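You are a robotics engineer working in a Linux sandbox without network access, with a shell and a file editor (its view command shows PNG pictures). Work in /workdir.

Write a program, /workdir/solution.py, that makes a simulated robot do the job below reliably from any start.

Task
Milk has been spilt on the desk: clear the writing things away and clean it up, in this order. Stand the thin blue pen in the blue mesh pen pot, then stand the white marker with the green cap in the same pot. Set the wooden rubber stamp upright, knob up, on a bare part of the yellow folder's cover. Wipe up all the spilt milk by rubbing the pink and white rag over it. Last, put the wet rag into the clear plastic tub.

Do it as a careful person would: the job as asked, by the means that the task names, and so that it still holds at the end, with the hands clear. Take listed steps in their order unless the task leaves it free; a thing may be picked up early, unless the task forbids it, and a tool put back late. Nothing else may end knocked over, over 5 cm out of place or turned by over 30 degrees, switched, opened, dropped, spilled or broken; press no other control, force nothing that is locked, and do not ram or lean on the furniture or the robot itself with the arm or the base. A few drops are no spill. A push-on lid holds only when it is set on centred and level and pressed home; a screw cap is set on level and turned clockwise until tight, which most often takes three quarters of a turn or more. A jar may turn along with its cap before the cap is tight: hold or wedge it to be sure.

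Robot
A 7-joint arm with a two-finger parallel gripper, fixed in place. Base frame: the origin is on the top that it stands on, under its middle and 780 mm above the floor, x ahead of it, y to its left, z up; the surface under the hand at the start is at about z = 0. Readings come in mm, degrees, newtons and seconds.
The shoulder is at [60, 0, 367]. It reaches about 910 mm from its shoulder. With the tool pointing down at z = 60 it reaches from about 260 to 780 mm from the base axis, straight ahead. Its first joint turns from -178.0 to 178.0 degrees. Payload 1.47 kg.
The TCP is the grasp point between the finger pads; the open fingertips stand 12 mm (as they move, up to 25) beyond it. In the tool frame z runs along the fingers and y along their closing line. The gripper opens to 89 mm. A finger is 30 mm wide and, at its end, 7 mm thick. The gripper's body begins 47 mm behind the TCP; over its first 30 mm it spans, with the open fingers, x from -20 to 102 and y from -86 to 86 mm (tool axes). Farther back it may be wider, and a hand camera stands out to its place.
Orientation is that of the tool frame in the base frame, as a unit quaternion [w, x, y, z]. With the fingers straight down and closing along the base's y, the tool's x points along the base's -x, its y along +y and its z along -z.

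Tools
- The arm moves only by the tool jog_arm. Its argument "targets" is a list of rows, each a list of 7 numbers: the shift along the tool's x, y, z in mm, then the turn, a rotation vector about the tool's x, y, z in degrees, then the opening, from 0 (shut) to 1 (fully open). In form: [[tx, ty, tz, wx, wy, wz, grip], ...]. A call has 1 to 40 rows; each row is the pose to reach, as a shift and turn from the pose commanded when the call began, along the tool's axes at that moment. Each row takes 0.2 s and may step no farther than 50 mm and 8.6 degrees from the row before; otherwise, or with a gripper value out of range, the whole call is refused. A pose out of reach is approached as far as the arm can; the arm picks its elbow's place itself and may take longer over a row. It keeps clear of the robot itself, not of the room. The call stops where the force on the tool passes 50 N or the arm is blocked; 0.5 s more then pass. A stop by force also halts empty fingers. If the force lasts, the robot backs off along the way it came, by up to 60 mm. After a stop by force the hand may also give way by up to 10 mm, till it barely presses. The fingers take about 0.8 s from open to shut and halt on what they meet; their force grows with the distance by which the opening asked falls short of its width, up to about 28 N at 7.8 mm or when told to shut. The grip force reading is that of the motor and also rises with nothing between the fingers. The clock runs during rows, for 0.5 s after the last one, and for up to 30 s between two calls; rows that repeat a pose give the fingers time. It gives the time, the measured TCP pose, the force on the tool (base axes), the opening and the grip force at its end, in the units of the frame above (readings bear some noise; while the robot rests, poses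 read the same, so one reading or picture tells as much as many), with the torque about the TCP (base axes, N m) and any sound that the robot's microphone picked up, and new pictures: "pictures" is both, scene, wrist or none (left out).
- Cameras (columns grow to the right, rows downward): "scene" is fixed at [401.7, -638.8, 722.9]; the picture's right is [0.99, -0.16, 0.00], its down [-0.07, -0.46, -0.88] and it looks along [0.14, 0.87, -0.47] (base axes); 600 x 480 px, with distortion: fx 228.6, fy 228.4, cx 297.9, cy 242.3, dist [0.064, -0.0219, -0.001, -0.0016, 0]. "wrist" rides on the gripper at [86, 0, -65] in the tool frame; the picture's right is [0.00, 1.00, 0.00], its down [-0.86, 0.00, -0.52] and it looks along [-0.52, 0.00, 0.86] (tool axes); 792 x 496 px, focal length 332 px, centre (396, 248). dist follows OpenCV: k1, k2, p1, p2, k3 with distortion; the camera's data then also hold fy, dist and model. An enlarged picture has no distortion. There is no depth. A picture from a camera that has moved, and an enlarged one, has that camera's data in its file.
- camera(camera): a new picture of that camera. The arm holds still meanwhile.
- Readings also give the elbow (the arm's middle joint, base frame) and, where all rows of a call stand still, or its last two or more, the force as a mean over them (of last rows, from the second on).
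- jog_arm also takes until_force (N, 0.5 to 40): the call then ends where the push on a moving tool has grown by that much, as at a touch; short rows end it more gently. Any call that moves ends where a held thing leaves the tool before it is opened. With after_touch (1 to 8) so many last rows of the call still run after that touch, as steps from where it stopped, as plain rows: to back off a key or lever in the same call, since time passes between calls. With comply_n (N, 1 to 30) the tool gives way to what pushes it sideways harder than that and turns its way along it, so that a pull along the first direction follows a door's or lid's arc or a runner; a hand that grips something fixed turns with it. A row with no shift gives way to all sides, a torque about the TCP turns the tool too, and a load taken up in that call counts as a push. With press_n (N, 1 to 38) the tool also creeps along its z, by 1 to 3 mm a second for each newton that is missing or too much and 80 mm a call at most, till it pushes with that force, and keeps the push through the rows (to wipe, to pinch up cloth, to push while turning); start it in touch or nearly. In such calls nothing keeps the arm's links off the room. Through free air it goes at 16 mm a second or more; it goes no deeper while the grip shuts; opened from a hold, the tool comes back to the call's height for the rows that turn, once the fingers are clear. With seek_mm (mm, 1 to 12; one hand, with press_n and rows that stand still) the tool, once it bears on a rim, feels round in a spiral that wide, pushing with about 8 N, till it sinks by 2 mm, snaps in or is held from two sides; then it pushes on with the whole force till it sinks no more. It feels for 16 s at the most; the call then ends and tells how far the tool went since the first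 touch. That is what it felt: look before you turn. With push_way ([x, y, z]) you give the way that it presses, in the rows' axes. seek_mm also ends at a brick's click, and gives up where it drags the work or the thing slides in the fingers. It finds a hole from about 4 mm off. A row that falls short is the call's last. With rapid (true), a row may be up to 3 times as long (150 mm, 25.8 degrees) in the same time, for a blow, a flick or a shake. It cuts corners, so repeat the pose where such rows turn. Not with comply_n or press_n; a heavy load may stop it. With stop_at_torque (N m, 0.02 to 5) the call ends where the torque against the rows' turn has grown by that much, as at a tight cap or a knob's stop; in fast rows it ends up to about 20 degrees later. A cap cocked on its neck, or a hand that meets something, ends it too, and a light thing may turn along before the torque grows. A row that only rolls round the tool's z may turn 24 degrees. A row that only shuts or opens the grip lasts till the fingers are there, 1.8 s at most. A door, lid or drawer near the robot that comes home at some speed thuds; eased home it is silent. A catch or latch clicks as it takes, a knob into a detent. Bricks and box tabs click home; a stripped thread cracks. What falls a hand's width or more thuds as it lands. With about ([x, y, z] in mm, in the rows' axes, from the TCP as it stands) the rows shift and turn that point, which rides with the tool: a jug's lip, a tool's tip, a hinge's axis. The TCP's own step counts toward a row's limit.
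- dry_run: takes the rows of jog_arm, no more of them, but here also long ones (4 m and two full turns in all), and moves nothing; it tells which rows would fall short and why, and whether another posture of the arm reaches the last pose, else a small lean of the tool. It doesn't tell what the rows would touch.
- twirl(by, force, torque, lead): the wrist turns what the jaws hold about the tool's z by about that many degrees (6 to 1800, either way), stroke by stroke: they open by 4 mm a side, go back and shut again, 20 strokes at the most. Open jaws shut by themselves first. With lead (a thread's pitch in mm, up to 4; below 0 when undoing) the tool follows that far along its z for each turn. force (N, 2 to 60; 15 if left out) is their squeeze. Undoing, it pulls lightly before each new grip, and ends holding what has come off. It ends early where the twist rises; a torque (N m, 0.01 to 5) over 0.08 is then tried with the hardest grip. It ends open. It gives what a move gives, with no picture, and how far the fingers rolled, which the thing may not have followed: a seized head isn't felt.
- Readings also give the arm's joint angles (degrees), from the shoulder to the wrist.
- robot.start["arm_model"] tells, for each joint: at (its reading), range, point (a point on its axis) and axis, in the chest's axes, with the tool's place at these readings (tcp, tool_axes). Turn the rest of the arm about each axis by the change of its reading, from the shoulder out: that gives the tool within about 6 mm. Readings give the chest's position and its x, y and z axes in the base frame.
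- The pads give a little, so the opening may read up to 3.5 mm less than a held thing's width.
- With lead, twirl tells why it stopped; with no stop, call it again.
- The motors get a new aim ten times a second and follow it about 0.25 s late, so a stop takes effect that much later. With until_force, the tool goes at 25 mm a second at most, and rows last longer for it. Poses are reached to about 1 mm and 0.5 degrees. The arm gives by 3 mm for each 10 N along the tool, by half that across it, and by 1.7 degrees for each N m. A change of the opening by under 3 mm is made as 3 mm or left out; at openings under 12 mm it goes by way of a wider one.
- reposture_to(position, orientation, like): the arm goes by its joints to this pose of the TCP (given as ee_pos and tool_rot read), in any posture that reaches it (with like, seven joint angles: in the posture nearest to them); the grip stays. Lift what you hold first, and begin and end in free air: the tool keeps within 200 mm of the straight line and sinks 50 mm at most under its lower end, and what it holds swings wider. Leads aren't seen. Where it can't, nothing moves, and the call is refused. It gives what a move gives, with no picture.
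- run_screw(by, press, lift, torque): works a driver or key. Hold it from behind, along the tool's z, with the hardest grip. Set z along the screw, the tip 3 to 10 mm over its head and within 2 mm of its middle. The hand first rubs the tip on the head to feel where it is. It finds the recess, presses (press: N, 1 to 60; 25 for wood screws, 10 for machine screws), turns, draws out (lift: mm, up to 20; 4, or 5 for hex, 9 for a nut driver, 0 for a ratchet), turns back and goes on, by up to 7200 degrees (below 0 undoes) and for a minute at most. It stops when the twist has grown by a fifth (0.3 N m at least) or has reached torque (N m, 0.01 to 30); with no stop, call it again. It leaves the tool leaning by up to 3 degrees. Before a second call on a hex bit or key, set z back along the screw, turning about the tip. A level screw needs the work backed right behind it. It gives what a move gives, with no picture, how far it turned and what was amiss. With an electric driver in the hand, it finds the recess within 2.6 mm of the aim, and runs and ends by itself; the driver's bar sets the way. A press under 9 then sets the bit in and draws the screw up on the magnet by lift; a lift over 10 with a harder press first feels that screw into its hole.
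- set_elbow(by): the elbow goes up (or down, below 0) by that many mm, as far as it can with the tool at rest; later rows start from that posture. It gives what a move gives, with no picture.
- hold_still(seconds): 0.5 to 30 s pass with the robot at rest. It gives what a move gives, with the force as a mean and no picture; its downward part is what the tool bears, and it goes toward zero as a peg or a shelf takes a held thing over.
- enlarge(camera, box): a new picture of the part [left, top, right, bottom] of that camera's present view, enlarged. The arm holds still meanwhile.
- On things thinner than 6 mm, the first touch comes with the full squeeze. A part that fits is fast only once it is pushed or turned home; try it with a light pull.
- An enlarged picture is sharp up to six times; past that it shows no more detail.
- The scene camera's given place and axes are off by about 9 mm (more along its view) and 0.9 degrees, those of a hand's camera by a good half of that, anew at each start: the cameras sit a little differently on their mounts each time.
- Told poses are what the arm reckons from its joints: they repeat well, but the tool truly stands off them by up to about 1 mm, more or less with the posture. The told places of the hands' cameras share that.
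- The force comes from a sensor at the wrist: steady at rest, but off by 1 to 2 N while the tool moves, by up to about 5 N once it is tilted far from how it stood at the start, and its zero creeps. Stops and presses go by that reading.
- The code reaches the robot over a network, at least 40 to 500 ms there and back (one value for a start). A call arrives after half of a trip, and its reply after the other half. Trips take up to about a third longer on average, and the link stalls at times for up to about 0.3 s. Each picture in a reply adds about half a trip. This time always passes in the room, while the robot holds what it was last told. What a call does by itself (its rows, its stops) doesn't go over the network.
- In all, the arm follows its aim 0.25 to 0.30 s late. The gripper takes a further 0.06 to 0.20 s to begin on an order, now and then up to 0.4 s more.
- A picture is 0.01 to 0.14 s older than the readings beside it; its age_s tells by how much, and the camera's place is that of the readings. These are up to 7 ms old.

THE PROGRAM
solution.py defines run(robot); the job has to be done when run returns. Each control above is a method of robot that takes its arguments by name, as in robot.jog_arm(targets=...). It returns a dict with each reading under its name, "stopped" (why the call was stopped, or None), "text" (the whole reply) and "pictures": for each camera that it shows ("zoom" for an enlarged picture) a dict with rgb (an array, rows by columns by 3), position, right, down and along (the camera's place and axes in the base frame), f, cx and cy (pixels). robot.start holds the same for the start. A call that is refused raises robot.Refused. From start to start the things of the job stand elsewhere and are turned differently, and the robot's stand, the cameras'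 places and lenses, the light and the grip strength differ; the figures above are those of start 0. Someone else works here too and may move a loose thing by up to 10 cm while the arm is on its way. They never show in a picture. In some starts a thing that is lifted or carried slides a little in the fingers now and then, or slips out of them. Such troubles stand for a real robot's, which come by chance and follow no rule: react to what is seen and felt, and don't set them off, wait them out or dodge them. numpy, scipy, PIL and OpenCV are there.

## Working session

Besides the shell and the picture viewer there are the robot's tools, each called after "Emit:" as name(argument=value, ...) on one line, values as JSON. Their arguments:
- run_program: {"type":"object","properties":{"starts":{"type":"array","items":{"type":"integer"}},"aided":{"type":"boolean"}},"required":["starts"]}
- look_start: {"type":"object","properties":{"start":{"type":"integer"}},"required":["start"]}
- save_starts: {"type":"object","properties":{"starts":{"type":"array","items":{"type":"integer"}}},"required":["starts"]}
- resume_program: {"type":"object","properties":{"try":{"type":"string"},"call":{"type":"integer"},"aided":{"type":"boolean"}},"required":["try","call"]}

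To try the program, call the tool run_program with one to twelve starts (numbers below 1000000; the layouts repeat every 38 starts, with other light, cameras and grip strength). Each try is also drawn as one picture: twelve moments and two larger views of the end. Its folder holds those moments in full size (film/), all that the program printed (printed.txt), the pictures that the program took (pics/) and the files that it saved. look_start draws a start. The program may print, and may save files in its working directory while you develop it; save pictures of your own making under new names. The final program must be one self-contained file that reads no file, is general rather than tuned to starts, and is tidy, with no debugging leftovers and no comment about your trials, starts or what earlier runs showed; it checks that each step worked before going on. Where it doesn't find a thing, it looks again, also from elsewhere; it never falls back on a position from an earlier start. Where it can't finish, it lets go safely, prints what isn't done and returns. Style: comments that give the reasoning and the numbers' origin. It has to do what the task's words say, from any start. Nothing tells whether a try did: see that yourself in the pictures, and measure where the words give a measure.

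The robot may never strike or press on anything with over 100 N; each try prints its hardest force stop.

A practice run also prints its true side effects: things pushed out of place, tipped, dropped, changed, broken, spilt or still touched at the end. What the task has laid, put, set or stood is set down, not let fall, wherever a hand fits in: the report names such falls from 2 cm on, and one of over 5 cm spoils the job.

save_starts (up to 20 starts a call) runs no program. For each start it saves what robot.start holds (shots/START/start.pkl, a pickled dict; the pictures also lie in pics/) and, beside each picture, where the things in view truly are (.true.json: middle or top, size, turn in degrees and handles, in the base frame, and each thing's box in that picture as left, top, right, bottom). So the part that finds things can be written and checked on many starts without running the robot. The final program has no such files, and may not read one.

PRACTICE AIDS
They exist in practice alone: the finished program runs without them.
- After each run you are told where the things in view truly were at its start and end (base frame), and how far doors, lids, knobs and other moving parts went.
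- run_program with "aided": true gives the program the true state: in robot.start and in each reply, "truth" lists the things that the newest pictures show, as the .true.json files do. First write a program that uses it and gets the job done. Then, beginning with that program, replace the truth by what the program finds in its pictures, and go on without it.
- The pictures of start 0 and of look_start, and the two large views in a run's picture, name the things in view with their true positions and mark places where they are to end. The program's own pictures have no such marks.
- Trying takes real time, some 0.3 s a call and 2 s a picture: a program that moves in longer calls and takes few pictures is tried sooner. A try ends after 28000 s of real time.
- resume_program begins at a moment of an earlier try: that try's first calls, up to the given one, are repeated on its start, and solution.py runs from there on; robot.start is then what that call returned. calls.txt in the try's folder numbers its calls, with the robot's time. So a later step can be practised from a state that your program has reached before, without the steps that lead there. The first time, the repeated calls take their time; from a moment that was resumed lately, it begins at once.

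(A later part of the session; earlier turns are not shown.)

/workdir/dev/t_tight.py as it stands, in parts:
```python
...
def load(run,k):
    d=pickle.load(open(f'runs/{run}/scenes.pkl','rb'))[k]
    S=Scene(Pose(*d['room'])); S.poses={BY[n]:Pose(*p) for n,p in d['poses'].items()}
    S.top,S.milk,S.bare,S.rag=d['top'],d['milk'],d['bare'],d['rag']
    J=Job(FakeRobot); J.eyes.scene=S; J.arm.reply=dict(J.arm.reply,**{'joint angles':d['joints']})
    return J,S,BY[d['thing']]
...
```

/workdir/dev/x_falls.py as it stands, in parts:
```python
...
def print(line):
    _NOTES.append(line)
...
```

Emit:
run_program(starts=[5092,5093,5094,5095,5096,5097,5098,5099,5100,5101])

```text
start 5092: the program ran to its end; ended at 515 s after 269 calls; force stops 0; side effects: none; picture: runs/060_start5092/film.png
truly, at the start (base frame, mm): pen middle [765.0, -99.0, 5.0], turned -153.0 degrees; pen pot middle [550.0, -91.0, 49.0], turned -139.0 degrees; marker pen middle [677.0, 70.0, 9.0], turned 126.0 degrees; rubber stamp middle [406.0, -73.0, 39.0], turned -75.0 degrees; yellow folder middle [603.0, 370.0, 25.0], turned 6.0 degrees; pink rag middle [867.0, 219.0, 8.0], its own corners [[801.0, 137.0, 1.0], [923.0, 185.0, 1.0], [942.0, 296.0, 5.0], [790.0, 297.0, 1.0]], 46% lying open; clear tub middle [505.0, 77.0, 30.0], turned -17.0 degrees
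truly, at the end (base frame, mm): pen middle [548.0, -118.0, 74.0], turned -96.0 degrees; pen pot middle [550.0, -91.0, 49.0], turned -139.0 degrees; marker pen middle [548.0, -81.0, 72.0], turned -156.0 degrees; rubber stamp middle [728.0, 313.0, 61.0], turned -94.0 degrees; yellow folder middle [603.0, 370.0, 25.0], turned 6.0 degrees; pink rag middle [494.0, 70.0, 21.0], its own corners [[502.0, 17.0, 11.0], [502.0, 40.0, 5.0], [551.0, 104.0, 5.0], [449.0, 44.0, 12.0]], 16% lying open; clear tub middle [505.0, 77.0, 30.0], turned -17.0 degrees; near power lead middle [296.0, 236.0, 6.0]; near lead plug middle [317.0, 259.0, 20.0], turned 125.0 degrees; crumpled plastic bag middle [312.0, 246.0, 4.0], its own corners [[209.0, 159.0, 7.0], [398.0, 169.0, 0.0], [416.0, 330.0, 1.0], [216.0, 328.0, 0.0]], 80% lying open; near lead connector middle [282.0, 304.0, 9.0], turned -84.0 degrees; small bubble wrap scrap middle [255.0, 315.0, 18.0], its own corners [[240.0, 261.0, 10.0], [308.0, 296.0, 29.0], [269.0, 368.0, 7.0], [202.0, 331.0, 3.0]], 95% lying open; near video lead plug middle [369.0, 337.0, 8.0], turned -98.0 degrees; video lead middle [496.0, 307.0, 4.0]; far lead connector middle [401.0, 349.0, 9.0], turned -92.0 degrees; top paper sheet middle [535.0, 339.0, 26.0], its own corners [[449.0, 224.0, 14.0], [644.0, 244.0, 16.0], [622.0, 454.0, 37.0], [427.0, 433.0, 36.0]], 100% lying open
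truly, parts that move: computer power button slides from 0 (shut) to 2 (open) mm: -0 at the start, -0 to -0 on the way, -0 at the end; lower blue folder cover turns from 0 (shut) to 178 (open) degrees: -0 at the start, -0 to -0 on the way, -0 at the end; upper blue folder cover turns from 0 (shut) to 178 (open) degrees: -0 at the start, -0 to -0 on the way, -0 at the end; yellow folder cover turns from 0 (shut) to 178 (open) degrees: -0 at the start, -0 to -0 on the way, -0 at the end; left key slides from 0 (shut) to 3 (open) mm: -0 at the start, -0 to -0 on the way, -0 at the end; down key slides from 0 (shut) to 3 (open) mm: -0 at the start, -0 to -0 on the way, -0 at the end; up key slides from 0 (shut) to 3 (open) mm: -0 at the start, -0 to -0 on the way, -0 at the end; right ctrl key slides from 0 (shut) to 3 (open) mm: -0 at the start, -0 to 0.3 on the way, 0.1 at the end
The job is done.

start 5093: the program ran to its end; ended at 575 s after 346 calls; force stops 0; side effects: none; picture: runs/060_start5093/film.png
truly, at the start (base frame, mm): pen middle [776.0, -81.0, 5.0], turned -13.0 degrees; pen pot middle [451.0, -81.0, 49.0], turned -82.0 degrees; marker pen middle [575.0, 7.0, 9.0], turned -108.0 degrees; rubber stamp middle [248.0, -3.0, 39.0], turned -13.0 degrees; yellow folder middle [553.0, 370.0, 25.0], turned 6.0 degrees; pink rag middle [817.0, 219.0, 8.0], its own corners [[751.0, 137.0, 1.0], [873.0, 185.0, 1.0], [892.0, 296.0, 5.0], [740.0, 297.0, 1.0]], 46% lying open; clear tub middle [391.0, 68.0, 30.0], turned 84.0 degrees
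truly, at the end (base frame, mm): pen middle [439.0, -80.0, 63.0], turned 61.0 degrees; pen pot middle [451.0, -81.0, 49.0], turned -82.0 degrees; marker pen middle [454.0, -91.0, 66.0], turned -128.0 degrees; rubber stamp middle [657.0, 308.0, 61.0], turned -71.0 degrees; yellow folder middle [553.0, 370.0, 25.0], turned 6.0 degrees; pink rag middle [391.0, 64.0, 20.0], its own corners [[378.0, 103.0, 11.0], [385.0, 93.0, 5.0], [389.0, 48.0, 5.0], [388.0, 43.0, 6.0]], 18% lying open; clear tub middle [391.0, 68.0, 30.0], turned 84.0 degrees; near power lead middle [246.0, 236.0, 6.0]; near lead plug middle [267.0, 259.0, 20.0], turned 125.0 degrees; crumpled plastic bag middle [262.0, 246.0, 4.0], its own corners [[159.0, 159.0, 7.0], [348.0, 169.0, 0.0], [366.0, 330.0, 1.0], [166.0, 328.0, 0.0]], 80% lying open; video lead middle [446.0, 307.0, 4.0]; near lead connector middle [232.0, 304.0, 9.0], turned -84.0 degrees; near video lead plug middle [319.0, 337.0, 8.0], turned -98.0 degrees; top paper sheet middle [485.0, 339.0, 26.0], its own corners [[399.0, 224.0, 14.0], [594.0, 244.0, 16.0], [572.0, 454.0, 37.0], [377.0, 433.0, 35.0]], 100% lying open; bottom paper sheet middle [487.0, 337.0, 25.0], its own corners [[397.0, 226.0, 14.0], [592.0, 239.0, 15.0], [578.0, 449.0, 36.0], [382.0, 436.0, 35.0]], 100% lying open; middle paper sheet middle [485.0, 340.0, 26.0], its own corners [[402.0, 222.0, 14.0], [596.0, 248.0, 17.0], [567.0, 457.0, 37.0], [373.0, 431.0, 35.0]], 100% lying open
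truly, parts that move: computer power button slides from 0 (shut) to 2 (open) mm: -0 at the start, -0 to -0 on the way, -0 at the end; lower blue folder cover turns from 0 (shut) to 178 (open) degrees: -0 at the start, -0 to -0 on the way, -0 at the end; upper blue folder cover turns from 0 (shut) to 178 (open) degrees: -0 at the start, -0 to -0 on the way, -0 at the end; yellow folder cover turns from 0 (shut) to 178 (open) degrees: -0 at the start, -0 to -0 on the way, -0 at the end; left key slides from 0 (shut) to 3 (open) mm: -0 at the start, -0 to -0 on the way, -0 at the end; down key slides from 0 (shut) to 3 (open) mm: -0 at the start, -0 to -0 on the way, -0 at the end; right key slides from 0 (shut) to 3 (open) mm: -0 at the start, -0 to -0 on the way, -0 at the end; number pad zero key slides from 0 (shut) to 3 (open) mm: -0 at the start, -0 to -0 on the way, -0 at the end
Trying again: the arm was stopped: stopped in row 5: the held thing left the tool; the commanded pose is now the measured one
Trying again: the arm was stopped: stopped in row 4: the held thing left the tool; the commanded pose is now the measured one
The job is done.

start 5094: the program ran to its end; ended at 480 s after 305 calls; force stops 0; side effects: none; picture: runs/060_start5094/film.png
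truly, at the start (base frame, mm): pen middle [634.0, -106.0, 5.0], turned -22.0 degrees; pen pot middle [580.0, 38.0, 49.0], turned 176.0 degrees; marker pen middle [665.0, 96.0, 9.0], turned 85.0 degrees; rubber stamp middle [162.0, 88.0, 39.0], turned 162.0 degrees; yellow folder middle [553.0, 370.0, 25.0], turned 6.0 degrees; pink rag middle [817.0, 219.0, 8.0], its own corners [[751.0, 137.0, 1.0], [873.0, 185.0, 1.0], [892.0, 296.0, 5.0], [740.0, 297.0, 1.0]], 46% lying open; clear tub middle [316.0, 43.0, 30.0], turned 1.0 degrees; computer case middle [275.0, 544.0, 145.0], turned -5.0 degrees; small bubble wrap scrap middle [205.0, 315.0, 18.0], its own corners [[190.0, 261.0, 10.0], [258.0, 296.0, 29.0], [219.0, 368.0, 7.0], [152.0, 331.0, 3.0]], 95% lying open; near lead connector middle [232.0, 304.0, 9.0], turned -84.0 degrees; near lead plug middle [267.0, 259.0, 20.0], turned 125.0 degrees; far video lead plug middle [167.0, 365.0, 7.0], turned 68.0 degrees; near video lead plug middle [319.0, 337.0, 8.0], turned -98.0 degrees; near power lead middle [246.0, 236.0, 6.0]; crumpled plastic bag middle [262.0, 246.0, 4.0], its own corners [[159.0, 159.0, 7.0], [348.0, 169.0, 0.0], [366.0, 330.0, 1.0], [166.0, 328.0, 0.0]], 80% lying open; far lead connector middle [351.0, 349.0, 9.0], turned -92.0 degrees
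truly, at the end (base frame, mm): pen middle [579.0, 29.0, 62.0], turned 128.0 degrees; pen pot middle [580.0, 38.0, 49.0], turned 176.0 degrees; marker pen middle [589.0, 38.0, 65.0], turned -49.0 degrees; rubber stamp middle [652.0, 312.0, 61.0], turned -57.0 degrees; yellow folder middle [553.0, 370.0, 25.0], turned 6.0 degrees; pink rag middle [317.0, 31.0, 26.0], its own corners [[344.0, 18.0, 18.0], [327.0, 29.0, 5.0], [294.0, 34.0, 5.0], [305.0, -6.0, 5.0]], 13% lying open; clear tub middle [316.0, 43.0, 30.0], turned 1.0 degrees; near power lead middle [246.0, 236.0, 6.0]; near lead plug middle [267.0, 259.0, 20.0], turned 125.0 degrees; crumpled plastic bag middle [262.0, 246.0, 4.0], its own corners [[159.0, 159.0, 7.0], [348.0, 169.0, 0.0], [366.0, 330.0, 1.0], [166.0, 328.0, 0.0]], 80% lying open; video lead middle [446.0, 307.0, 4.0]; near lead connector middle [232.0, 304.0, 9.0], turned -84.0 degrees; near video lead plug middle [319.0, 337.0, 8.0], turned -98.0 degrees; top paper sheet middle [486.0, 339.0, 26.0], its own corners [[399.0, 224.0, 14.0], [594.0, 244.0, 16.0], [572.0, 454.0, 37.0], [377.0, 433.0, 36.0]], 100% lying open; bottom paper sheet middle [487.0, 338.0, 25.0], its own corners [[396.0, 226.0, 14.0], [592.0, 239.0, 15.0], [578.0, 449.0, 36.0], [382.0, 436.0, 35.0]], 100% lying open; middle paper sheet middle [485.0, 340.0, 26.0], its own corners [[402.0, 222.0, 14.0], [596.0, 248.0, 17.0], [567.0, 458.0, 37.0], [373.0, 431.0, 35.0]], 100% lying open
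truly, parts that move: computer power button slides from 0 (shut) to 2 (open) mm: -0 at the start, -0 to -0 on the way, -0 at the end; lower blue folder cover turns from 0 (shut) to 178 (open) degrees: -0 at the start, -0 to -0 on the way, -0 at the end; upper blue folder cover turns from 0 (shut) to 178 (open) degrees: -0 at the start, -0 to -0 on the way, -0 at the end; yellow folder cover turns from 0 (shut) to 178 (open) degrees: -0 at the start, -0 to -0 on the way, -0 at the end; down key slides from 0 (shut) to 3 (open) mm: -0 at the start, -0 to -0 on the way, -0 at the end; left key slides from 0 (shut) to 3 (open) mm: -0 at the start, -0 to -0 on the way, -0 at the end; right monitor screen turns from 0 (shut) to 16 (open) degrees: -0 at the start, -0 to -0 on the way, -0 at the end; right key slides from 0 (shut) to 3 (open) mm: -0 at the start, -0 to -0 on the way, -0 at the end
Trying again: the arm was stopped: stopped in row 4: the held thing left the tool; the commanded pose is now the measured one
The job is done.

start 5095: the program ran to its end; ended at 474 s after 288 calls; force stops 0; side effects: none; picture: runs/060_start5095/film.png
truly, at the start (base frame, mm): pen middle [455.0, -582.0, 5.0], turned 124.0 degrees; pen pot middle [405.0, -429.0, 49.0], turned -155.0 degrees; marker pen middle [477.0, -357.0, 9.0], turned -22.0 degrees; rubber stamp middle [81.0, -177.0, 39.0], turned -45.0 degrees; yellow folder middle [653.0, -129.0, 25.0], turned -39.0 degrees; pink rag middle [732.0, -422.0, 8.0], its own corners [[628.0, -434.0, 1.0], [748.0, -486.0, 1.0], [840.0, -421.0, 5.0], [733.0, -313.0, 1.0]], 46% lying open; clear tub middle [205.0, -266.0, 30.0], turned -69.0 degrees
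truly, at the end (base frame, mm): pen middle [391.0, -447.0, 72.0], turned -127.0 degrees; pen pot middle [405.0, -429.0, 49.0], turned -155.0 degrees; marker pen middle [385.0, -416.0, 72.0], turned -147.0 degrees; rubber stamp middle [698.0, -256.0, 61.0], turned 119.0 degrees; yellow folder middle [653.0, -129.0, 25.0], turned -39.0 degrees; pink rag middle [185.0, -261.0, 21.0], its own corners [[170.0, -284.0, 5.0], [210.0, -284.0, 5.0], [154.0, -235.0, 6.0], [173.0, -269.0, 5.0]], 17% lying open; clear tub middle [205.0, -266.0, 30.0], turned -69.0 degrees; near power lead middle [341.0, -7.0, 6.0]; near lead plug middle [372.0, -6.0, 20.0], turned 80.0 degrees; crumpled plastic bag middle [359.0, -11.0, 4.0], its own corners [[225.0, 0.0, 7.0], [365.0, -126.0, 0.0], [492.0, -26.0, 1.0], [350.0, 114.0, 0.0]], 80% lying open; video lead middle [533.0, -98.0, 4.0]; near lead connector middle [379.0, 52.0, 9.0], turned -129.0 degrees; near video lead plug middle [464.0, 13.0, 8.0], turned -143.0 degrees; top paper sheet middle [583.0, -104.0, 26.0], its own corners [[440.0, -124.0, 14.0], [593.0, -247.0, 16.0], [725.0, -83.0, 37.0], [573.0, 40.0, 36.0]], 100% lying open; bottom paper sheet middle [583.0, -105.0, 25.0], its own corners [[440.0, -121.0, 14.0], [588.0, -249.0, 15.0], [726.0, -90.0, 36.0], [578.0, 39.0, 35.0]], 100% lying open; middle paper sheet middle [583.0, -102.0, 26.0], its own corners [[441.0, -127.0, 14.0], [597.0, -245.0, 17.0], [725.0, -77.0, 37.0], [569.0, 41.0, 35.0]], 100% lying open
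truly, parts that move: computer power button slides from 0 (shut) to 2 (open) mm: -0 at the start, -0 to -0 on the way, -0 at the end; lower blue folder cover turns from 0 (shut) to 178 (open) degrees: -0 at the start, -0 to -0 on the way, -0 at the end; upper blue folder cover turns from 0 (shut) to 178 (open) degrees: -0 at the start, -0 to -0 on the way, -0 at the end; yellow folder cover turns from 0 (shut) to 178 (open) degrees: -0 at the start, -0 to -0 on the way, -0 at the end; right ctrl key slides from 0 (shut) to 3 (open) mm: -0 at the start, -0 to 0.9 on the way, 0 at the end; left key slides from 0 (shut) to 3 (open) mm: -0 at the start, -0 to -0 on the way, -0 at the end; down key slides from 0 (shut) to 3 (open) mm: -0 at the start, -0 to -0 on the way, -0 at the end; right shift key slides from 0 (shut) to 3 (open) mm: -0 at the start, -0 to -0 on the way, -0 at the end
The job is done.

start 5096: the program ran to its end; ended at 521 s after 320 calls; force stops 0; side effects: none; picture: runs/060_start5096/film.png
truly, at the start (base frame, mm): pen middle [549.0, -657.0, 5.0], turned 147.0 degrees; pen pot middle [402.0, -411.0, 49.0], turned -88.0 degrees; marker pen middle [490.0, -498.0, 9.0], turned -110.0 degrees; rubber stamp middle [108.0, -182.0, 39.0], turned 62.0 degrees; yellow folder middle [688.0, -164.0, 25.0], turned -39.0 degrees; pink rag middle [768.0, -458.0, 8.0], its own corners [[663.0, -469.0, 1.0], [783.0, -521.0, 1.0], [875.0, -456.0, 5.0], [769.0, -348.0, 1.0]], 46% lying open; clear tub middle [467.0, -295.0, 30.0], turned 45.0 degrees; near lead plug middle [407.0, -41.0, 20.0], turned 80.0 degrees; crumpled plastic bag middle [395.0, -46.0, 4.0], its own corners [[261.0, -35.0, 7.0], [401.0, -162.0, 0.0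], [527.0, -61.0, 1.0], [385.0, 79.0, 0.0]], 80% lying open; near power lead middle [377.0, -42.0, 6.0]; video lead middle [568.0, -133.0, 4.0]; top paper sheet middle [618.0, -139.0, 26.0], its own corners [[476.0, -159.0, 14.0], [628.0, -283.0, 16.0], [761.0, -119.0, 37.0], [608.0, 5.0, 35.0]], 100% lying open; middle paper sheet middle [618.0, -137.0, 26.0], its own corners [[477.0, -162.0, 14.0], [633.0, -281.0, 17.0], [760.0, -113.0, 37.0], [604.0, 6.0, 35.0]], 100% lying open; bottom paper sheet middle [619.0, -141.0, 25.0], its own corners [[476.0, -156.0, 14.0], [623.0, -285.0, 15.0], [762.0, -125.0, 36.0], [614.0, 3.0, 35.0]], 100% lying open; near video lead plug middle [499.0, -23.0, 8.0], turned -143.0 degrees; far lead connector middle [530.0, -37.0, 9.0], turned -137.0 degrees
truly, at the end (base frame, mm): pen middle [390.0, -431.0, 71.0], turned -111.0 degrees; pen pot middle [402.0, -411.0, 49.0], turned -88.0 degrees; marker pen middle [390.0, -414.0, 68.0], turned -134.0 degrees; rubber stamp middle [734.0, -287.0, 62.0], turned -141.0 degrees; yellow folder middle [688.0, -164.0, 25.0], turned -39.0 degrees; pink rag middle [454.0, -295.0, 21.0], its own corners [[405.0, -301.0, 5.0], [476.0, -328.0, 5.0], [461.0, -282.0, 5.0], [465.0, -270.0, 8.0]], 15% lying open; clear tub middle [467.0, -295.0, 30.0], turned 45.0 degrees; near power lead middle [377.0, -42.0, 6.0]; near lead plug middle [407.0, -41.0, 20.0], turned 80.0 degrees; crumpled plastic bag middle [395.0, -46.0, 4.0], its own corners [[261.0, -35.0, 7.0], [401.0, -162.0, 0.0], [527.0, -61.0, 1.0], [385.0, 79.0, 0.0]], 80% lying open; near lead connector middle [414.0, 16.0, 9.0], turned -129.0 degrees; small bubble wrap scrap middle [403.0, 42.0, 18.0], its own corners [[354.0, 15.0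, 10.0], [427.0, -8.0, 29.0], [450.0, 70.0, 7.0], [376.0, 91.0, 3.0]], 95% lying open; near video lead plug middle [499.0, -23.0, 8.0], turned -143.0 degrees; video lead middle [568.0, -133.0, 4.0]; far lead connector middle [530.0, -37.0, 9.0], turned -137.0 degrees; top paper sheet middle [618.0, -139.0, 26.0], its own corners [[476.0, -159.0, 14.0], [628.0, -283.0, 16.0], [761.0, -119.0, 37.0], [608.0, 5.0, 36.0]], 100% lying open
truly, parts that move: computer power button slides from 0 (shut) to 2 (open) mm: -0 at the start, -0 to -0 on the way, -0 at the end; lower blue folder cover turns from 0 (shut) to 178 (open) degrees: -0 at the start, -0 to -0 on the way, -0 at the end; upper blue folder cover turns from 0 (shut) to 178 (open) degrees: -0 at the start, -0 to -0 on the way, -0 at the end; yellow folder cover turns from 0 (shut) to 178 (open) degrees: -0 at the start, -0 to -0 on the way, -0 at the end; right key slides from 0 (shut) to 3 (open) mm: -0 at the start, -0 to -0 on the way, -0 at the end; number pad zero key slides from 0 (shut) to 3 (open) mm: -0 at the start, -0 to -0 on the way, -0 at the end; number pad dot key slides from 0 (shut) to 3 (open) mm: -0 at the start, -0 to -0 on the way, -0 at the end; number pad one key slides from 0 (shut) to 3 (open) mm: -0 at the start, -0 to -0 on the way, -0 at the end
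Trying again: the arm was stopped: stopped in row 5: the held thing left the tool; the commanded pose is now the measured one
The job is done.

start 5097: the program ran to its end; ended at 513 s after 285 calls; force stops 0; side effects: none; picture: runs/060_start5097/film.png
truly, at the start (base frame, mm): pen middle [599.0, 2.0, 5.0], turned -173.0 degrees; pen pot middle [443.0, -87.0, 49.0], turned 39.0 degrees; marker pen middle [633.0, 115.0, 9.0], turned 179.0 degrees; rubber stamp middle [172.0, -59.0, 39.0], turned 11.0 degrees; yellow folder middle [553.0, 370.0, 25.0], turned 6.0 degrees; pink rag middle [817.0, 219.0, 8.0], its own corners [[751.0, 137.0, 1.0], [873.0, 185.0, 1.0], [892.0, 296.0, 5.0], [740.0, 297.0, 1.0]], 46% lying open; clear tub middle [403.0, 74.0, 30.0], turned 99.0 degrees
truly, at the end (base frame, mm): pen middle [446.0, -82.0, 62.0], turned -120.0 degrees; pen pot middle [443.0, -87.0, 49.0], turned 39.0 degrees; marker pen middle [459.0, -87.0, 72.0], turned -56.0 degrees; rubber stamp middle [659.0, 312.0, 61.0], turned -173.0 degrees; yellow folder middle [553.0, 370.0, 25.0], turned 6.0 degrees; pink rag middle [411.0, 71.0, 25.0], its own corners [[427.0, 96.0, 5.0], [390.0, 111.0, 6.0], [399.0, 68.0, 5.0], [445.0, 65.0, 6.0]], 15% lying open; clear tub middle [403.0, 74.0, 30.0], turned 98.0 degrees; near power lead middle [246.0, 236.0, 6.0]; near lead plug middle [267.0, 259.0, 20.0], turned 125.0 degrees; crumpled plastic bag middle [262.0, 246.0, 4.0], its own corners [[159.0, 159.0, 7.0], [348.0, 169.0, 0.0], [366.0, 330.0, 1.0], [166.0, 328.0, 0.0]], 80% lying open; video lead middle [446.0, 307.0, 4.0]; near lead connector middle [232.0, 304.0, 9.0], turned -84.0 degrees; near video lead plug middle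 [319.0, 337.0, 8.0], turned -98.0 degrees; top paper sheet middle [486.0, 339.0, 26.0], its own corners [[399.0, 224.0, 14.0], [594.0, 244.0, 16.0], [572.0, 454.0, 37.0], [377.0, 433.0, 36.0]], 100% lying open; bottom paper sheet middle [487.0, 338.0, 25.0], its own corners [[396.0, 226.0, 14.0], [592.0, 239.0, 15.0], [578.0, 449.0, 36.0], [382.0, 436.0, 35.0]], 100% lying open; middle paper sheet middle [485.0, 340.0, 26.0], its own corners [[402.0, 222.0, 14.0], [596.0, 248.0, 17.0], [567.0, 457.0, 37.0], [373.0, 431.0, 35.0]], 100% lying open
truly, parts that move: computer power button slides from 0 (shut) to 2 (open) mm: -0 at the start, -0 to -0 on the way, -0 at the end; lower blue folder cover turns from 0 (shut) to 178 (open) degrees: -0 at the start, -0 to -0 on the way, -0 at the end; upper blue folder cover turns from 0 (shut) to 178 (open) degrees: -0 at the start, -0 to -0 on the way, -0 at the end; yellow folder cover turns from 0 (shut) to 178 (open) degrees: -0 at the start, -0 to -0 on the way, -0 at the end; down key slides from 0 (shut) to 3 (open) mm: -0 at the start, -0 to -0 on the way, -0 at the end; up key slides from 0 (shut) to 3 (open) mm: -0 at the start, -0 to -0 on the way, -0 at the end; left key slides from 0 (shut) to 3 (open) mm: -0 at the start, -0 to -0 on the way, -0 at the end; right monitor screen turns from 0 (shut) to 16 (open) degrees: -0 at the start, -0 to -0 on the way, -0 at the end
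Trying again: the arm was stopped: stopped in row 5: the held thing left the tool; the commanded pose is now the measured one
The job is done.

start 5098: the program ran to its end; ended at 611 s after 412 calls; force stops 0; side effects: stamp tipped; stamp on the floor; picture: runs/060_start5098/film.png
truly, at the start (base frame, mm): pen middle [576.0, -79.0, 5.0], turned 37.0 degrees; pen pot middle [445.0, -74.0, 49.0], turned -86.0 degrees; marker pen middle [587.0, 120.0, 9.0], turned -135.0 degrees; rubber stamp middle [256.0, -46.0, 39.0], turned -20.0 degrees; yellow folder middle [553.0, 370.0, 25.0], turned 6.0 degrees; pink rag middle [817.0, 219.0, 8.0], its own corners [[751.0, 137.0, 1.0], [873.0, 185.0, 1.0], [892.0, 296.0, 5.0], [740.0, 297.0, 1.0]], 46% lying open; clear tub middle [450.0, 70.0, 30.0], turned 0.0 degrees
truly, at the end (base frame, mm): pen middle [446.0, -78.0, 63.0], turned 92.0 degrees; pen pot middle [445.0, -74.0, 49.0], turned -86.0 degrees; marker pen middle [463.0, -67.0, 72.0], turned 141.0 degrees; rubber stamp middle [611.0, -521.0, -764.0], turned -51.0 degrees; yellow folder middle [553.0, 370.0, 25.0], turned 6.0 degrees; pink rag middle [817.0, 219.0, 8.0], its own corners [[751.0, 137.0, 1.0], [873.0, 185.0, 1.0], [892.0, 296.0, 5.0], [740.0, 297.0, 1.0]], 46% lying open; clear tub middle [450.0, 70.0, 30.0], turned 0.0 degrees; near lead plug middle [267.0, 259.0, 20.0], turned 125.0 degrees; crumpled plastic bag middle [262.0, 246.0, 4.0], its own corners [[159.0, 159.0, 7.0], [348.0, 169.0, 0.0], [366.0, 330.0, 1.0], [166.0, 328.0, 0.0]], 80% lying open; near power lead middle [246.0, 236.0, 6.0]; near video lead plug middle [319.0, 337.0, 8.0], turned -98.0 degrees; far lead connector middle [351.0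, 349.0, 9.0], turned -92.0 degrees; near lead connector middle [232.0, 304.0, 9.0], turned -84.0 degrees; video lead middle [446.0, 307.0, 4.0]; small bubble wrap scrap middle [205.0, 315.0, 18.0], its own corners [[190.0, 261.0, 10.0], [258.0, 296.0, 29.0], [219.0, 368.0, 7.0], [152.0, 331.0, 3.0]], 95% lying open; top paper sheet middle [485.0, 339.0, 26.0], its own corners [[399.0, 224.0, 14.0], [594.0, 244.0, 16.0], [572.0, 454.0, 37.0], [377.0, 433.0, 35.0]], 100% lying open
truly, parts that move: computer power button slides from 0 (shut) to 2 (open) mm: -0 at the start, -0 to -0 on the way, -0 at the end; lower blue folder cover turns from 0 (shut) to 178 (open) degrees: -0 at the start, -0 to -0 on the way, -0 at the end; upper blue folder cover turns from 0 (shut) to 178 (open) degrees: -0 at the start, -0 to -0 on the way, -0 at the end; yellow folder cover turns from 0 (shut) to 178 (open) degrees: -0 at the start, -0 to -0 on the way, -0 at the end; down key slides from 0 (shut) to 3 (open) mm: -0 at the start, -0 to -0 on the way, -0 at the end; left key slides from 0 (shut) to 3 (open) mm: -0 at the start, -0 to -0 on the way, -0 at the end; right key slides from 0 (shut) to 3 (open) mm: -0 at the start, -0 to -0 on the way, -0 at the end; number pad zero key slides from 0 (shut) to 3 (open) mm: -0 at the start, -0 to -0 on the way, -0 at the end
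Trying again: the arm was stopped: the held thing left the tool; the commanded pose is now the measured one
Trying again: the stamp is nowhere to be seen
Trying again: the stamp is nowhere to be seen
Trying again: the stamp is nowhere to be seen
Trying again: the stamp is nowhere to be seen
Trying again: the stamp is nowhere to be seen
Trying again: the stamp is nowhere to be seen
Trying again: the stamp is nowhere to be seen
Trying again: the stamp is nowhere to be seen
Trying again: the stamp is nowhere to be seen
Not done: set the stamp on the folder; wipe up the milk; put the rag into the tub

start 5099: the program ran to its end; ended at 524 s after 312 calls; force stops 0; side effects: none; picture: runs/060_start5099/film.png
truly, at the start (base frame, mm): pen middle [502.0, -581.0, 5.0], turned -56.0 degrees; pen pot middle [247.0, -371.0, 49.0], turned -14.0 degrees; marker pen middle [546.0, -420.0, 9.0], turned 45.0 degrees; rubber stamp middle [173.0, -73.0, 39.0], turned -152.0 degrees; yellow folder middle [688.0, -164.0, 25.0], turned -39.0 degrees; pink rag middle [768.0, -458.0, 8.0], its own corners [[663.0, -469.0, 1.0], [783.0, -521.0, 1.0], [875.0, -456.0, 5.0], [769.0, -348.0, 1.0]], 46% lying open; clear tub middle [403.0, -304.0, 30.0], turned -45.0 degrees
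truly, at the end (base frame, mm): pen middle [240.0, -394.0, 73.0], turned 72.0 degrees; pen pot middle [247.0, -371.0, 49.0], turned -14.0 degrees; marker pen middle [257.0, -352.0, 72.0], turned 77.0 degrees; rubber stamp middle [721.0, -271.0, 62.0], turned -37.0 degrees; yellow folder middle [688.0, -164.0, 25.0], turned -39.0 degrees; pink rag middle [391.0, -303.0, 22.0], its own corners [[374.0, -345.0, 5.0], [376.0, -318.0, 7.0], [363.0, -290.0, 5.0], [360.0, -286.0, 15.0]], 16% lying open; clear tub middle [403.0, -304.0, 30.0], turned -45.0 degrees; near power lead middle [377.0, -42.0, 6.0]; near lead plug middle [407.0, -41.0, 20.0], turned 80.0 degrees; crumpled plastic bag middle [395.0, -46.0, 4.0], its own corners [[261.0, -35.0, 7.0], [401.0, -162.0, 0.0], [527.0, -61.0, 1.0], [385.0, 79.0, 0.0]], 80% lying open; near lead connector middle [414.0, 16.0, 9.0], turned -129.0 degrees; small bubble wrap scrap middle [403.0, 42.0, 18.0], its own corners [[354.0, 15.0, 10.0], [427.0, -8.0, 29.0], [450.0, 70.0, 7.0], [376.0, 91.0, 3.0]], 95% lying open; near video lead plug middle [499.0, -23.0, 8.0], turned -143.0 degrees; video lead middle [568.0, -133.0, 4.0]; far lead connector middle [530.0, -37.0, 9.0], turned -137.0 degrees; top paper sheet middle [618.0, -139.0, 26.0], its own corners [[476.0, -159.0, 14.0], [628.0, -283.0, 16.0], [761.0, -119.0, 37.0], [608.0, 5.0, 36.0]], 100% lying open
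truly, parts that move: computer power button slides from 0 (shut) to 2 (open) mm: -0 at the start, -0 to -0 on the way, -0 at the end; lower blue folder cover turns from 0 (shut) to 178 (open) degrees: -0 at the start, -0 to -0 on the way, -0 at the end; upper blue folder cover turns from 0 (shut) to 178 (open) degrees: -0 at the start, -0 to -0 on the way, -0 at the end; yellow folder cover turns from 0 (shut) to 178 (open) degrees: -0 at the start, -0 to -0 on the way, -0 at the end; left key slides from 0 (shut) to 3 (open) mm: -0 at the start, -0 to -0 on the way, -0 at the end; down key slides from 0 (shut) to 3 (open) mm: -0 at the start, -0 to -0 on the way, -0 at the end; right key slides from 0 (shut) to 3 (open) mm: -0 at the start, -0 to -0 on the way, -0 at the end; number pad zero key slides from 0 (shut) to 3 (open) mm: -0 at the start, -0 to -0 on the way, -0 at the end
Trying again: the pen is no longer where it was
The job is done.

start 5100: the program ran to its end; ended at 434 s after 272 calls; force stops 0; side effects: none; picture: runs/060_start5100/film.png
truly, at the start (base frame, mm): pen middle [665.0, -95.0, 5.0], turned 0.0 degrees; pen pot middle [567.0, -13.0, 49.0], turned 10.0 degrees; marker pen middle [639.0, 17.0, 9.0], turned 92.0 degrees; rubber stamp middle [175.0, 91.0, 39.0], turned -118.0 degrees; yellow folder middle [553.0, 370.0, 25.0], turned 6.0 degrees; pink rag middle [817.0, 219.0, 8.0], its own corners [[751.0, 137.0, 1.0], [873.0, 185.0, 1.0], [892.0, 296.0, 5.0], [740.0, 297.0, 1.0]], 46% lying open; clear tub middle [450.0, 70.0, 30.0], turned 0.0 degrees
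truly, at the end (base frame, mm): pen middle [566.0, 13.0, 74.0], turned -92.0 degrees; pen pot middle [567.0, -13.0, 49.0], turned 10.0 degrees; marker pen middle [568.0, -22.0, 72.0], turned 92.0 degrees; rubber stamp middle [673.0, 319.0, 62.0], turned 130.0 degrees; yellow folder middle [553.0, 370.0, 25.0], turned 6.0 degrees; pink rag middle [457.0, 65.0, 22.0], its own corners [[461.0, 58.0, 5.0], [480.0, 62.0, 5.0], [434.0, 67.0, 5.0], [438.0, 36.0, 8.0]], 17% lying open; clear tub middle [450.0, 70.0, 30.0], turned 0.0 degrees; near power lead middle [246.0, 236.0, 6.0]; near lead plug middle [267.0, 259.0, 20.0], turned 125.0 degrees; crumpled plastic bag middle [262.0, 246.0, 4.0], its own corners [[159.0, 159.0, 7.0], [348.0, 169.0, 0.0], [366.0, 330.0, 1.0], [166.0, 328.0, 0.0]], 80% lying open; video lead middle [446.0, 307.0, 4.0]; near lead connector middle [232.0, 304.0, 9.0], turned -84.0 degrees; near video lead plug middle [319.0, 337.0, 8.0], turned -98.0 degrees; top paper sheet middle [485.0, 339.0, 26.0], its own corners [[399.0, 224.0, 14.0], [594.0, 244.0, 16.0], [572.0, 454.0, 37.0], [377.0, 433.0, 36.0]], 100% lying open; bottom paper sheet middle [487.0, 338.0, 25.0], its own corners [[396.0, 226.0, 14.0], [592.0, 239.0, 15.0], [578.0, 450.0, 36.0], [382.0, 436.0, 35.0]], 100% lying open; middle paper sheet middle [484.0, 340.0, 26.0], its own corners [[402.0, 222.0, 14.0], [596.0, 248.0, 17.0], [567.0, 458.0, 37.0], [373.0, 431.0, 35.0]], 100% lying open
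truly, parts that move: computer power button slides from 0 (shut) to 2 (open) mm: -0 at the start, -0 to -0 on the way, -0 at the end; lower blue folder cover turns from 0 (shut) to 178 (open) degrees: -0 at the start, -0 to -0 on the way, -0 at the end; upper blue folder cover turns from 0 (shut) to 178 (open) degrees: -0 at the start, -0 to -0 on the way, -0 at the end; yellow folder cover turns from 0 (shut) to 178 (open) degrees: -0 at the start, -0 to -0 on the way, -0 at the end; right key slides from 0 (shut) to 3 (open) mm: -0 at the start, -0 to -0 on the way, -0 at the end; number pad zero key slides from 0 (shut) to 3 (open) mm: -0 at the start, -0 to -0 on the way, -0 at the end; left key slides from 0 (shut) to 3 (open) mm: -0 at the start, -0 to -0 on the way, -0 at the end; down key slides from 0 (shut) to 3 (open) mm: -0 at the start, -0 to -0 on the way, -0 at the end
The job is done.

start 5101: the program ran to its end; ended at 511 s after 310 calls; force stops 0; side effects: none; picture: runs/060_start5101/film.png
truly, at the start (base frame, mm): pen middle [594.0, -110.0, 5.0], turned 6.0 degrees; pen pot middle [641.0, -20.0, 49.0], turned -39.0 degrees; marker pen middle [664.0, 125.0, 9.0], turned 142.0 degrees; rubber stamp middle [227.0, 82.0, 39.0], turned -101.0 degrees; yellow folder middle [603.0, 370.0, 25.0], turned 6.0 degrees; pink rag middle [867.0, 219.0, 8.0], its own corners [[801.0, 137.0, 1.0], [923.0, 185.0, 1.0], [942.0, 296.0, 5.0], [790.0, 297.0, 1.0]], 46% lying open; clear tub middle [500.0, 70.0, 30.0], turned 0.0 degrees; top paper sheet middle [535.0, 339.0, 26.0], its own corners [[449.0, 224.0, 14.0], [644.0, 244.0, 16.0], [622.0, 454.0, 37.0], [427.0, 433.0, 35.0]], 100% lying open; middle paper sheet middle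 [535.0, 340.0, 26.0], its own corners [[452.0, 222.0, 14.0], [646.0, 248.0, 17.0], [617.0, 458.0, 37.0], [423.0, 431.0, 35.0]], 100% lying open; bottom paper sheet middle [537.0, 338.0, 25.0], its own corners [[446.0, 226.0, 14.0], [642.0, 239.0, 15.0], [628.0, 450.0, 36.0], [432.0, 436.0, 35.0]], 100% lying open; video lead middle [496.0, 307.0, 4.0]; far lead connector middle [401.0, 349.0, 9.0], turned -92.0 degrees; near video lead plug middle [369.0, 337.0, 8.0], turned -98.0 degrees; upper blue folder cover middle [605.0, 339.0, 21.0], turned to -0.0 degrees (shut 0.0, open 178.0); near lead plug middle [317.0, 259.0, 20.0], turned 125.0 degrees; yellow folder cover middle [603.0, 371.0, 27.0], turned to -0.0 degrees (shut 0.0, open 178.0)
truly, at the end (base frame, mm): pen middle [637.0, -32.0, 63.0], turned 133.0 degrees; pen pot middle [641.0, -20.0, 49.0], turned -39.0 degrees; marker pen middle [648.0, -24.0, 71.0], turned -101.0 degrees; rubber stamp middle [692.0, 304.0, 61.0], turned 26.0 degrees; yellow folder middle [603.0, 370.0, 25.0], turned 6.0 degrees; pink rag middle [495.0, 78.0, 21.0], its own corners [[452.0, 87.0, 13.0], [470.0, 66.0, 5.0], [525.0, 65.0, 5.0], [529.0, 99.0, 5.0]], 18% lying open; clear tub middle [500.0, 70.0, 30.0], turned 0.0 degrees; near power lead middle [296.0, 236.0, 6.0]; near lead plug middle [317.0, 259.0, 20.0], turned 125.0 degrees; crumpled plastic bag middle [312.0, 246.0, 4.0], its own corners [[209.0, 159.0, 7.0], [398.0, 169.0, 0.0], [416.0, 330.0, 1.0], [216.0, 328.0, 0.0]], 80% lying open; near lead connector middle [282.0, 304.0, 9.0], turned -84.0 degrees; small bubble wrap scrap middle [255.0, 315.0, 18.0], its own corners [[240.0, 261.0, 10.0], [308.0, 296.0, 29.0], [269.0, 368.0, 7.0], [202.0, 331.0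, 3.0]], 95% lying open; near video lead plug middle [369.0, 337.0, 8.0], turned -98.0 degrees; video lead middle [496.0, 307.0, 4.0]; far lead connector middle [401.0, 349.0, 9.0], turned -92.0 degrees; top paper sheet middle [535.0, 339.0, 26.0], its own corners [[449.0, 224.0, 14.0], [644.0, 244.0, 16.0], [622.0, 454.0, 37.0], [427.0, 433.0, 36.0]], 100% lying open
truly, parts that move: upper blue folder cover turns from 0 (shut) to 178 (open) degrees: -0 at the start, -0 to -0 on the way, -0 at the end; yellow folder cover turns from 0 (shut) to 178 (open) degrees: -0 at the start, -0 to -0 on the way, -0 at the end; computer power button slides from 0 (shut) to 2 (open) mm: -0 at the start, -0 to -0 on the way, -0 at the end; lower blue folder cover turns from 0 (shut) to 178 (open) degrees: -0 at the start, -0 to -0 on the way, -0 at the end; left key slides from 0 (shut) to 3 (open) mm: -0 at the start, -0 to -0 on the way, -0 at the end; right monitor screen turns from 0 (shut) to 16 (open) degrees: -0 at the start, -0 to -0 on the way, -0 at the end; down key slides from 0 (shut) to 3 (open) mm: -0 at the start, -0 to -0 on the way, -0 at the end; right ctrl key slides from 0 (shut) to 3 (open) mm: 0 at the start, 0 to 0 on the way, 0 at the end
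Trying again: the marker isn't in the fingers
The job is done.
```

```bash
cd /workdir; cat dev/endcheck.py | head -40; LAST=9 python dev/endcheck.py '060_*'; grep -n "left the tool" runs/060_start5098/calls.txt | head; head -3 runs/060_start5098/calls.txt | cut -c1-200
```

```text
# for add-on-free runs: milk before/after (top views), and the stamp, pot and tub in the last survey
import sys; sys.path.insert(0,'dev')
from t_plan import *
def pic(f):
    d=json.load(open(f)); d['rgb']=cv2.imread(f[:-5]+'.png')[...,::-1].copy(); return View({k:(np.array(v) if isinstance(v,list) else v) for k,v in d.items()})
ims=[];names=[]
for run in sorted(sum([glob.glob('runs/'+a) for a in sys.argv[1:]],[])):
    n=int(run.split('start')[1]); T=layout(n%38); f=T['yellow folder']; D=turn(UP,f['yaw']-6); F=level(f['centre'])
    W=sorted(glob.glob(run+'/pics/*wrist.json')); first=[pic(x) for x in W[1:9]]; last=[pic(x) for x in W[-int(os.environ.get("LAST",6)):]]
    def top(V,c,half,z=0):
        ch=Chart(c,half,2*half/239); P=c*[1,1,0]+(ch.points-level(c))@D.T+z*UP
        V=[v for v in V if v.sample(np.ones(v.rgb.shape[:2],np.float32),P).mean()>.97] or V
        v=min(V,key=lambda v:length(v.place-c)+3*length(level(v.place-c)))
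        return v.sample(v.rgb,P)[::-1][:240,:240]
    milk=F+D@[200,-322,0]
    ims+=[top(first,milk,125),top(last,milk,125),top(last,F+D@[110,-40,0],110,22),top(last,np.array(T['clear tub']['centre'],float),125,30)]
    names+=[f'{n} before',f'{n} after',f'{n} stamp',f'{n} tub']
mont([np.ascontiguousarray(i[...,::-1]) for i in ims],8,'/workdir/tmp/b.png',names)
1 0.1 s camera
2 1.1 s jog_arm
3 4.9 s reposture_to
```

View /workdir/runs/060_start5098/film.png

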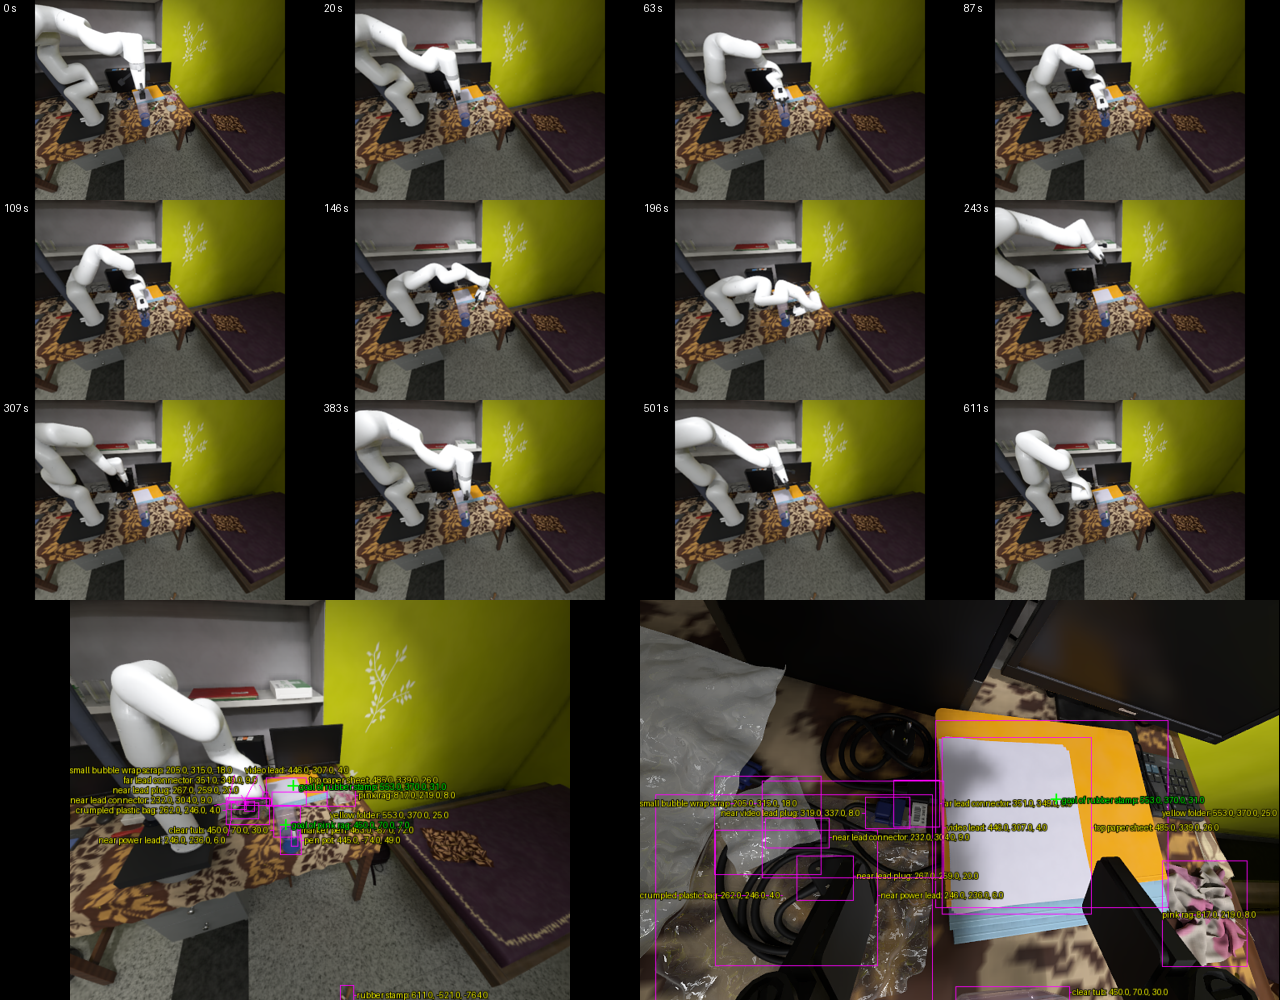

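```bash
cd /workdir && awk '$2>150 && $2<235' runs/060_start5098/calls.txt | tr '\n' ';' | cut -c1-3500; echo; python - <<'EOF'
import json,glob,numpy as np
for f in sorted(glob.glob('runs/060_start5098/pics/*wrist.json'))[20:48]:
    d=json.load(open(f)); print(f.split('/')[-1], d.get('t'), np.round(d['position']).tolist(), np.round(d['along'],2).tolist())
EOF
```

```text
92 150.2 s dry_run;93 156.3 s jog_arm;94 156.4 s camera;95 156.5 s enlarge;96 158.5 s jog_arm;97 163.5 s jog_arm;98 165.1 s hold_still;99 166.9 s jog_arm;100 168.8 s jog_arm;101 170.6 s jog_arm;102 172.4 s jog_arm;103 174.2 s jog_arm;104 176.1 s jog_arm;105 177.9 s jog_arm;106 179.7 s jog_arm;107 181.5 s jog_arm;108 183.3 s jog_arm;109 185.1 s jog_arm;110 186.9 s jog_arm;111 188.8 s jog_arm;112 190.6 s jog_arm;113 192.4 s jog_arm;114 194.3 s jog_arm;115 196.1 s jog_arm;116 197.9 s jog_arm;117 199.5 s hold_still;118 201.1 s jog_arm;119 202.7 s hold_still;120 204.4 s jog_arm;121 204.4 s enlarge;122 205.9 s jog_arm;123 207.7 s jog_arm;124 209.1 s jog_arm;125 211.2 s reposture_to;126 211.3 s camera;127 212.6 s reposture_to;128 212.7 s camera;129 215.3 s reposture_to;130 215.4 s camera;131 218.7 s jog_arm;132 221.6 s reposture_to;133 221.7 s dry_run;134 221.7 s camera;135 221.8 s enlarge;136 225.1 s jog_arm;137 225.2 s camera;138 225.3 s enlarge;139 226.7 s hold_still;140 229.6 s jog_arm;141 231.1 s jog_arm;142 232.1 s hold_still;143 233.6 s jog_arm;144 233.6 s dry_run;

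154_wrist.json None [462.0, -168.0, 330.0] [-0.0, 0.5, -0.87]
156_wrist.json None [464.0, 48.0, 330.0] [-0.08, -0.26, -0.96]
161_wrist.json None [329.0, -134.0, 199.0] [-0.56, 0.67, -0.48]
164_wrist.json None [329.0, -133.0, 142.0] [-0.56, 0.67, -0.48]
174_wrist.json None [329.0, -133.0, 143.0] [-0.56, 0.67, -0.48]
181_wrist.json None [541.0, 193.0, 561.0] [-0.06, 0.02, -1.0]
183_wrist.json None [676.0, 150.0, 432.0] [0.02, 0.0, -1.0]
186_wrist.json None [601.0, -101.0, 402.0] [0.02, 0.13, -0.99]
188_wrist.json None [529.0, 122.0, 402.0] [-0.2, -0.14, -0.97]
191_wrist.json None [492.0, -74.0, 402.0] [-0.49, 0.15, -0.86]
194_wrist.json None [450.0, 112.0, 391.0] [-0.57, -0.2, -0.8]
197_wrist.json None [772.0, 19.0, 300.0] [0.11, 0.44, -0.89]
199_wrist.json None [826.0, 222.0, 300.0] [-0.14, -0.37, -0.92]
201_wrist.json None [876.0, 113.0, 317.0] [-0.31, -0.0, -0.95]
204_wrist.json None [820.0, 271.0, 300.0] [-0.32, 0.31, -0.89]
206_wrist.json None [671.0, 312.0, 300.0] [0.2, 0.26, -0.94]
208_wrist.json None [765.0, 417.0, 316.0] [-0.12, -0.24, -0.96]
211_wrist.json None [514.0, 248.0, 561.0] [-0.02, -0.08, -1.0]
213_wrist.json None [651.0, 203.0, 431.0] [0.08, -0.12, -0.99]
217_wrist.json None [574.0, -46.0, 401.0] [0.09, -0.0, -1.0]
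219_wrist.json None [503.0, 176.0, 401.0] [-0.13, -0.27, -0.95]
222_wrist.json None [465.0, -20.0, 401.0] [-0.45, 0.04, -0.89]
224_wrist.json None [423.0, 166.0, 391.0] [-0.51, -0.31, -0.8]
228_wrist.json None [390.0, 359.0, 299.0] [-0.44, 0.11, -0.89]
231_wrist.json None [201.0, 358.0, 300.0] [0.44, 0.11, -0.89]
233_wrist.json None [296.0, 250.0, 272.0] [-0.0, 0.44, -0.9]
235_wrist.json None [771.0, 215.0, 300.0] [0.06, -0.39, -0.92]
237_wrist.json None [825.0, 12.0, 300.0] [-0.13, 0.44, -0.89]
```

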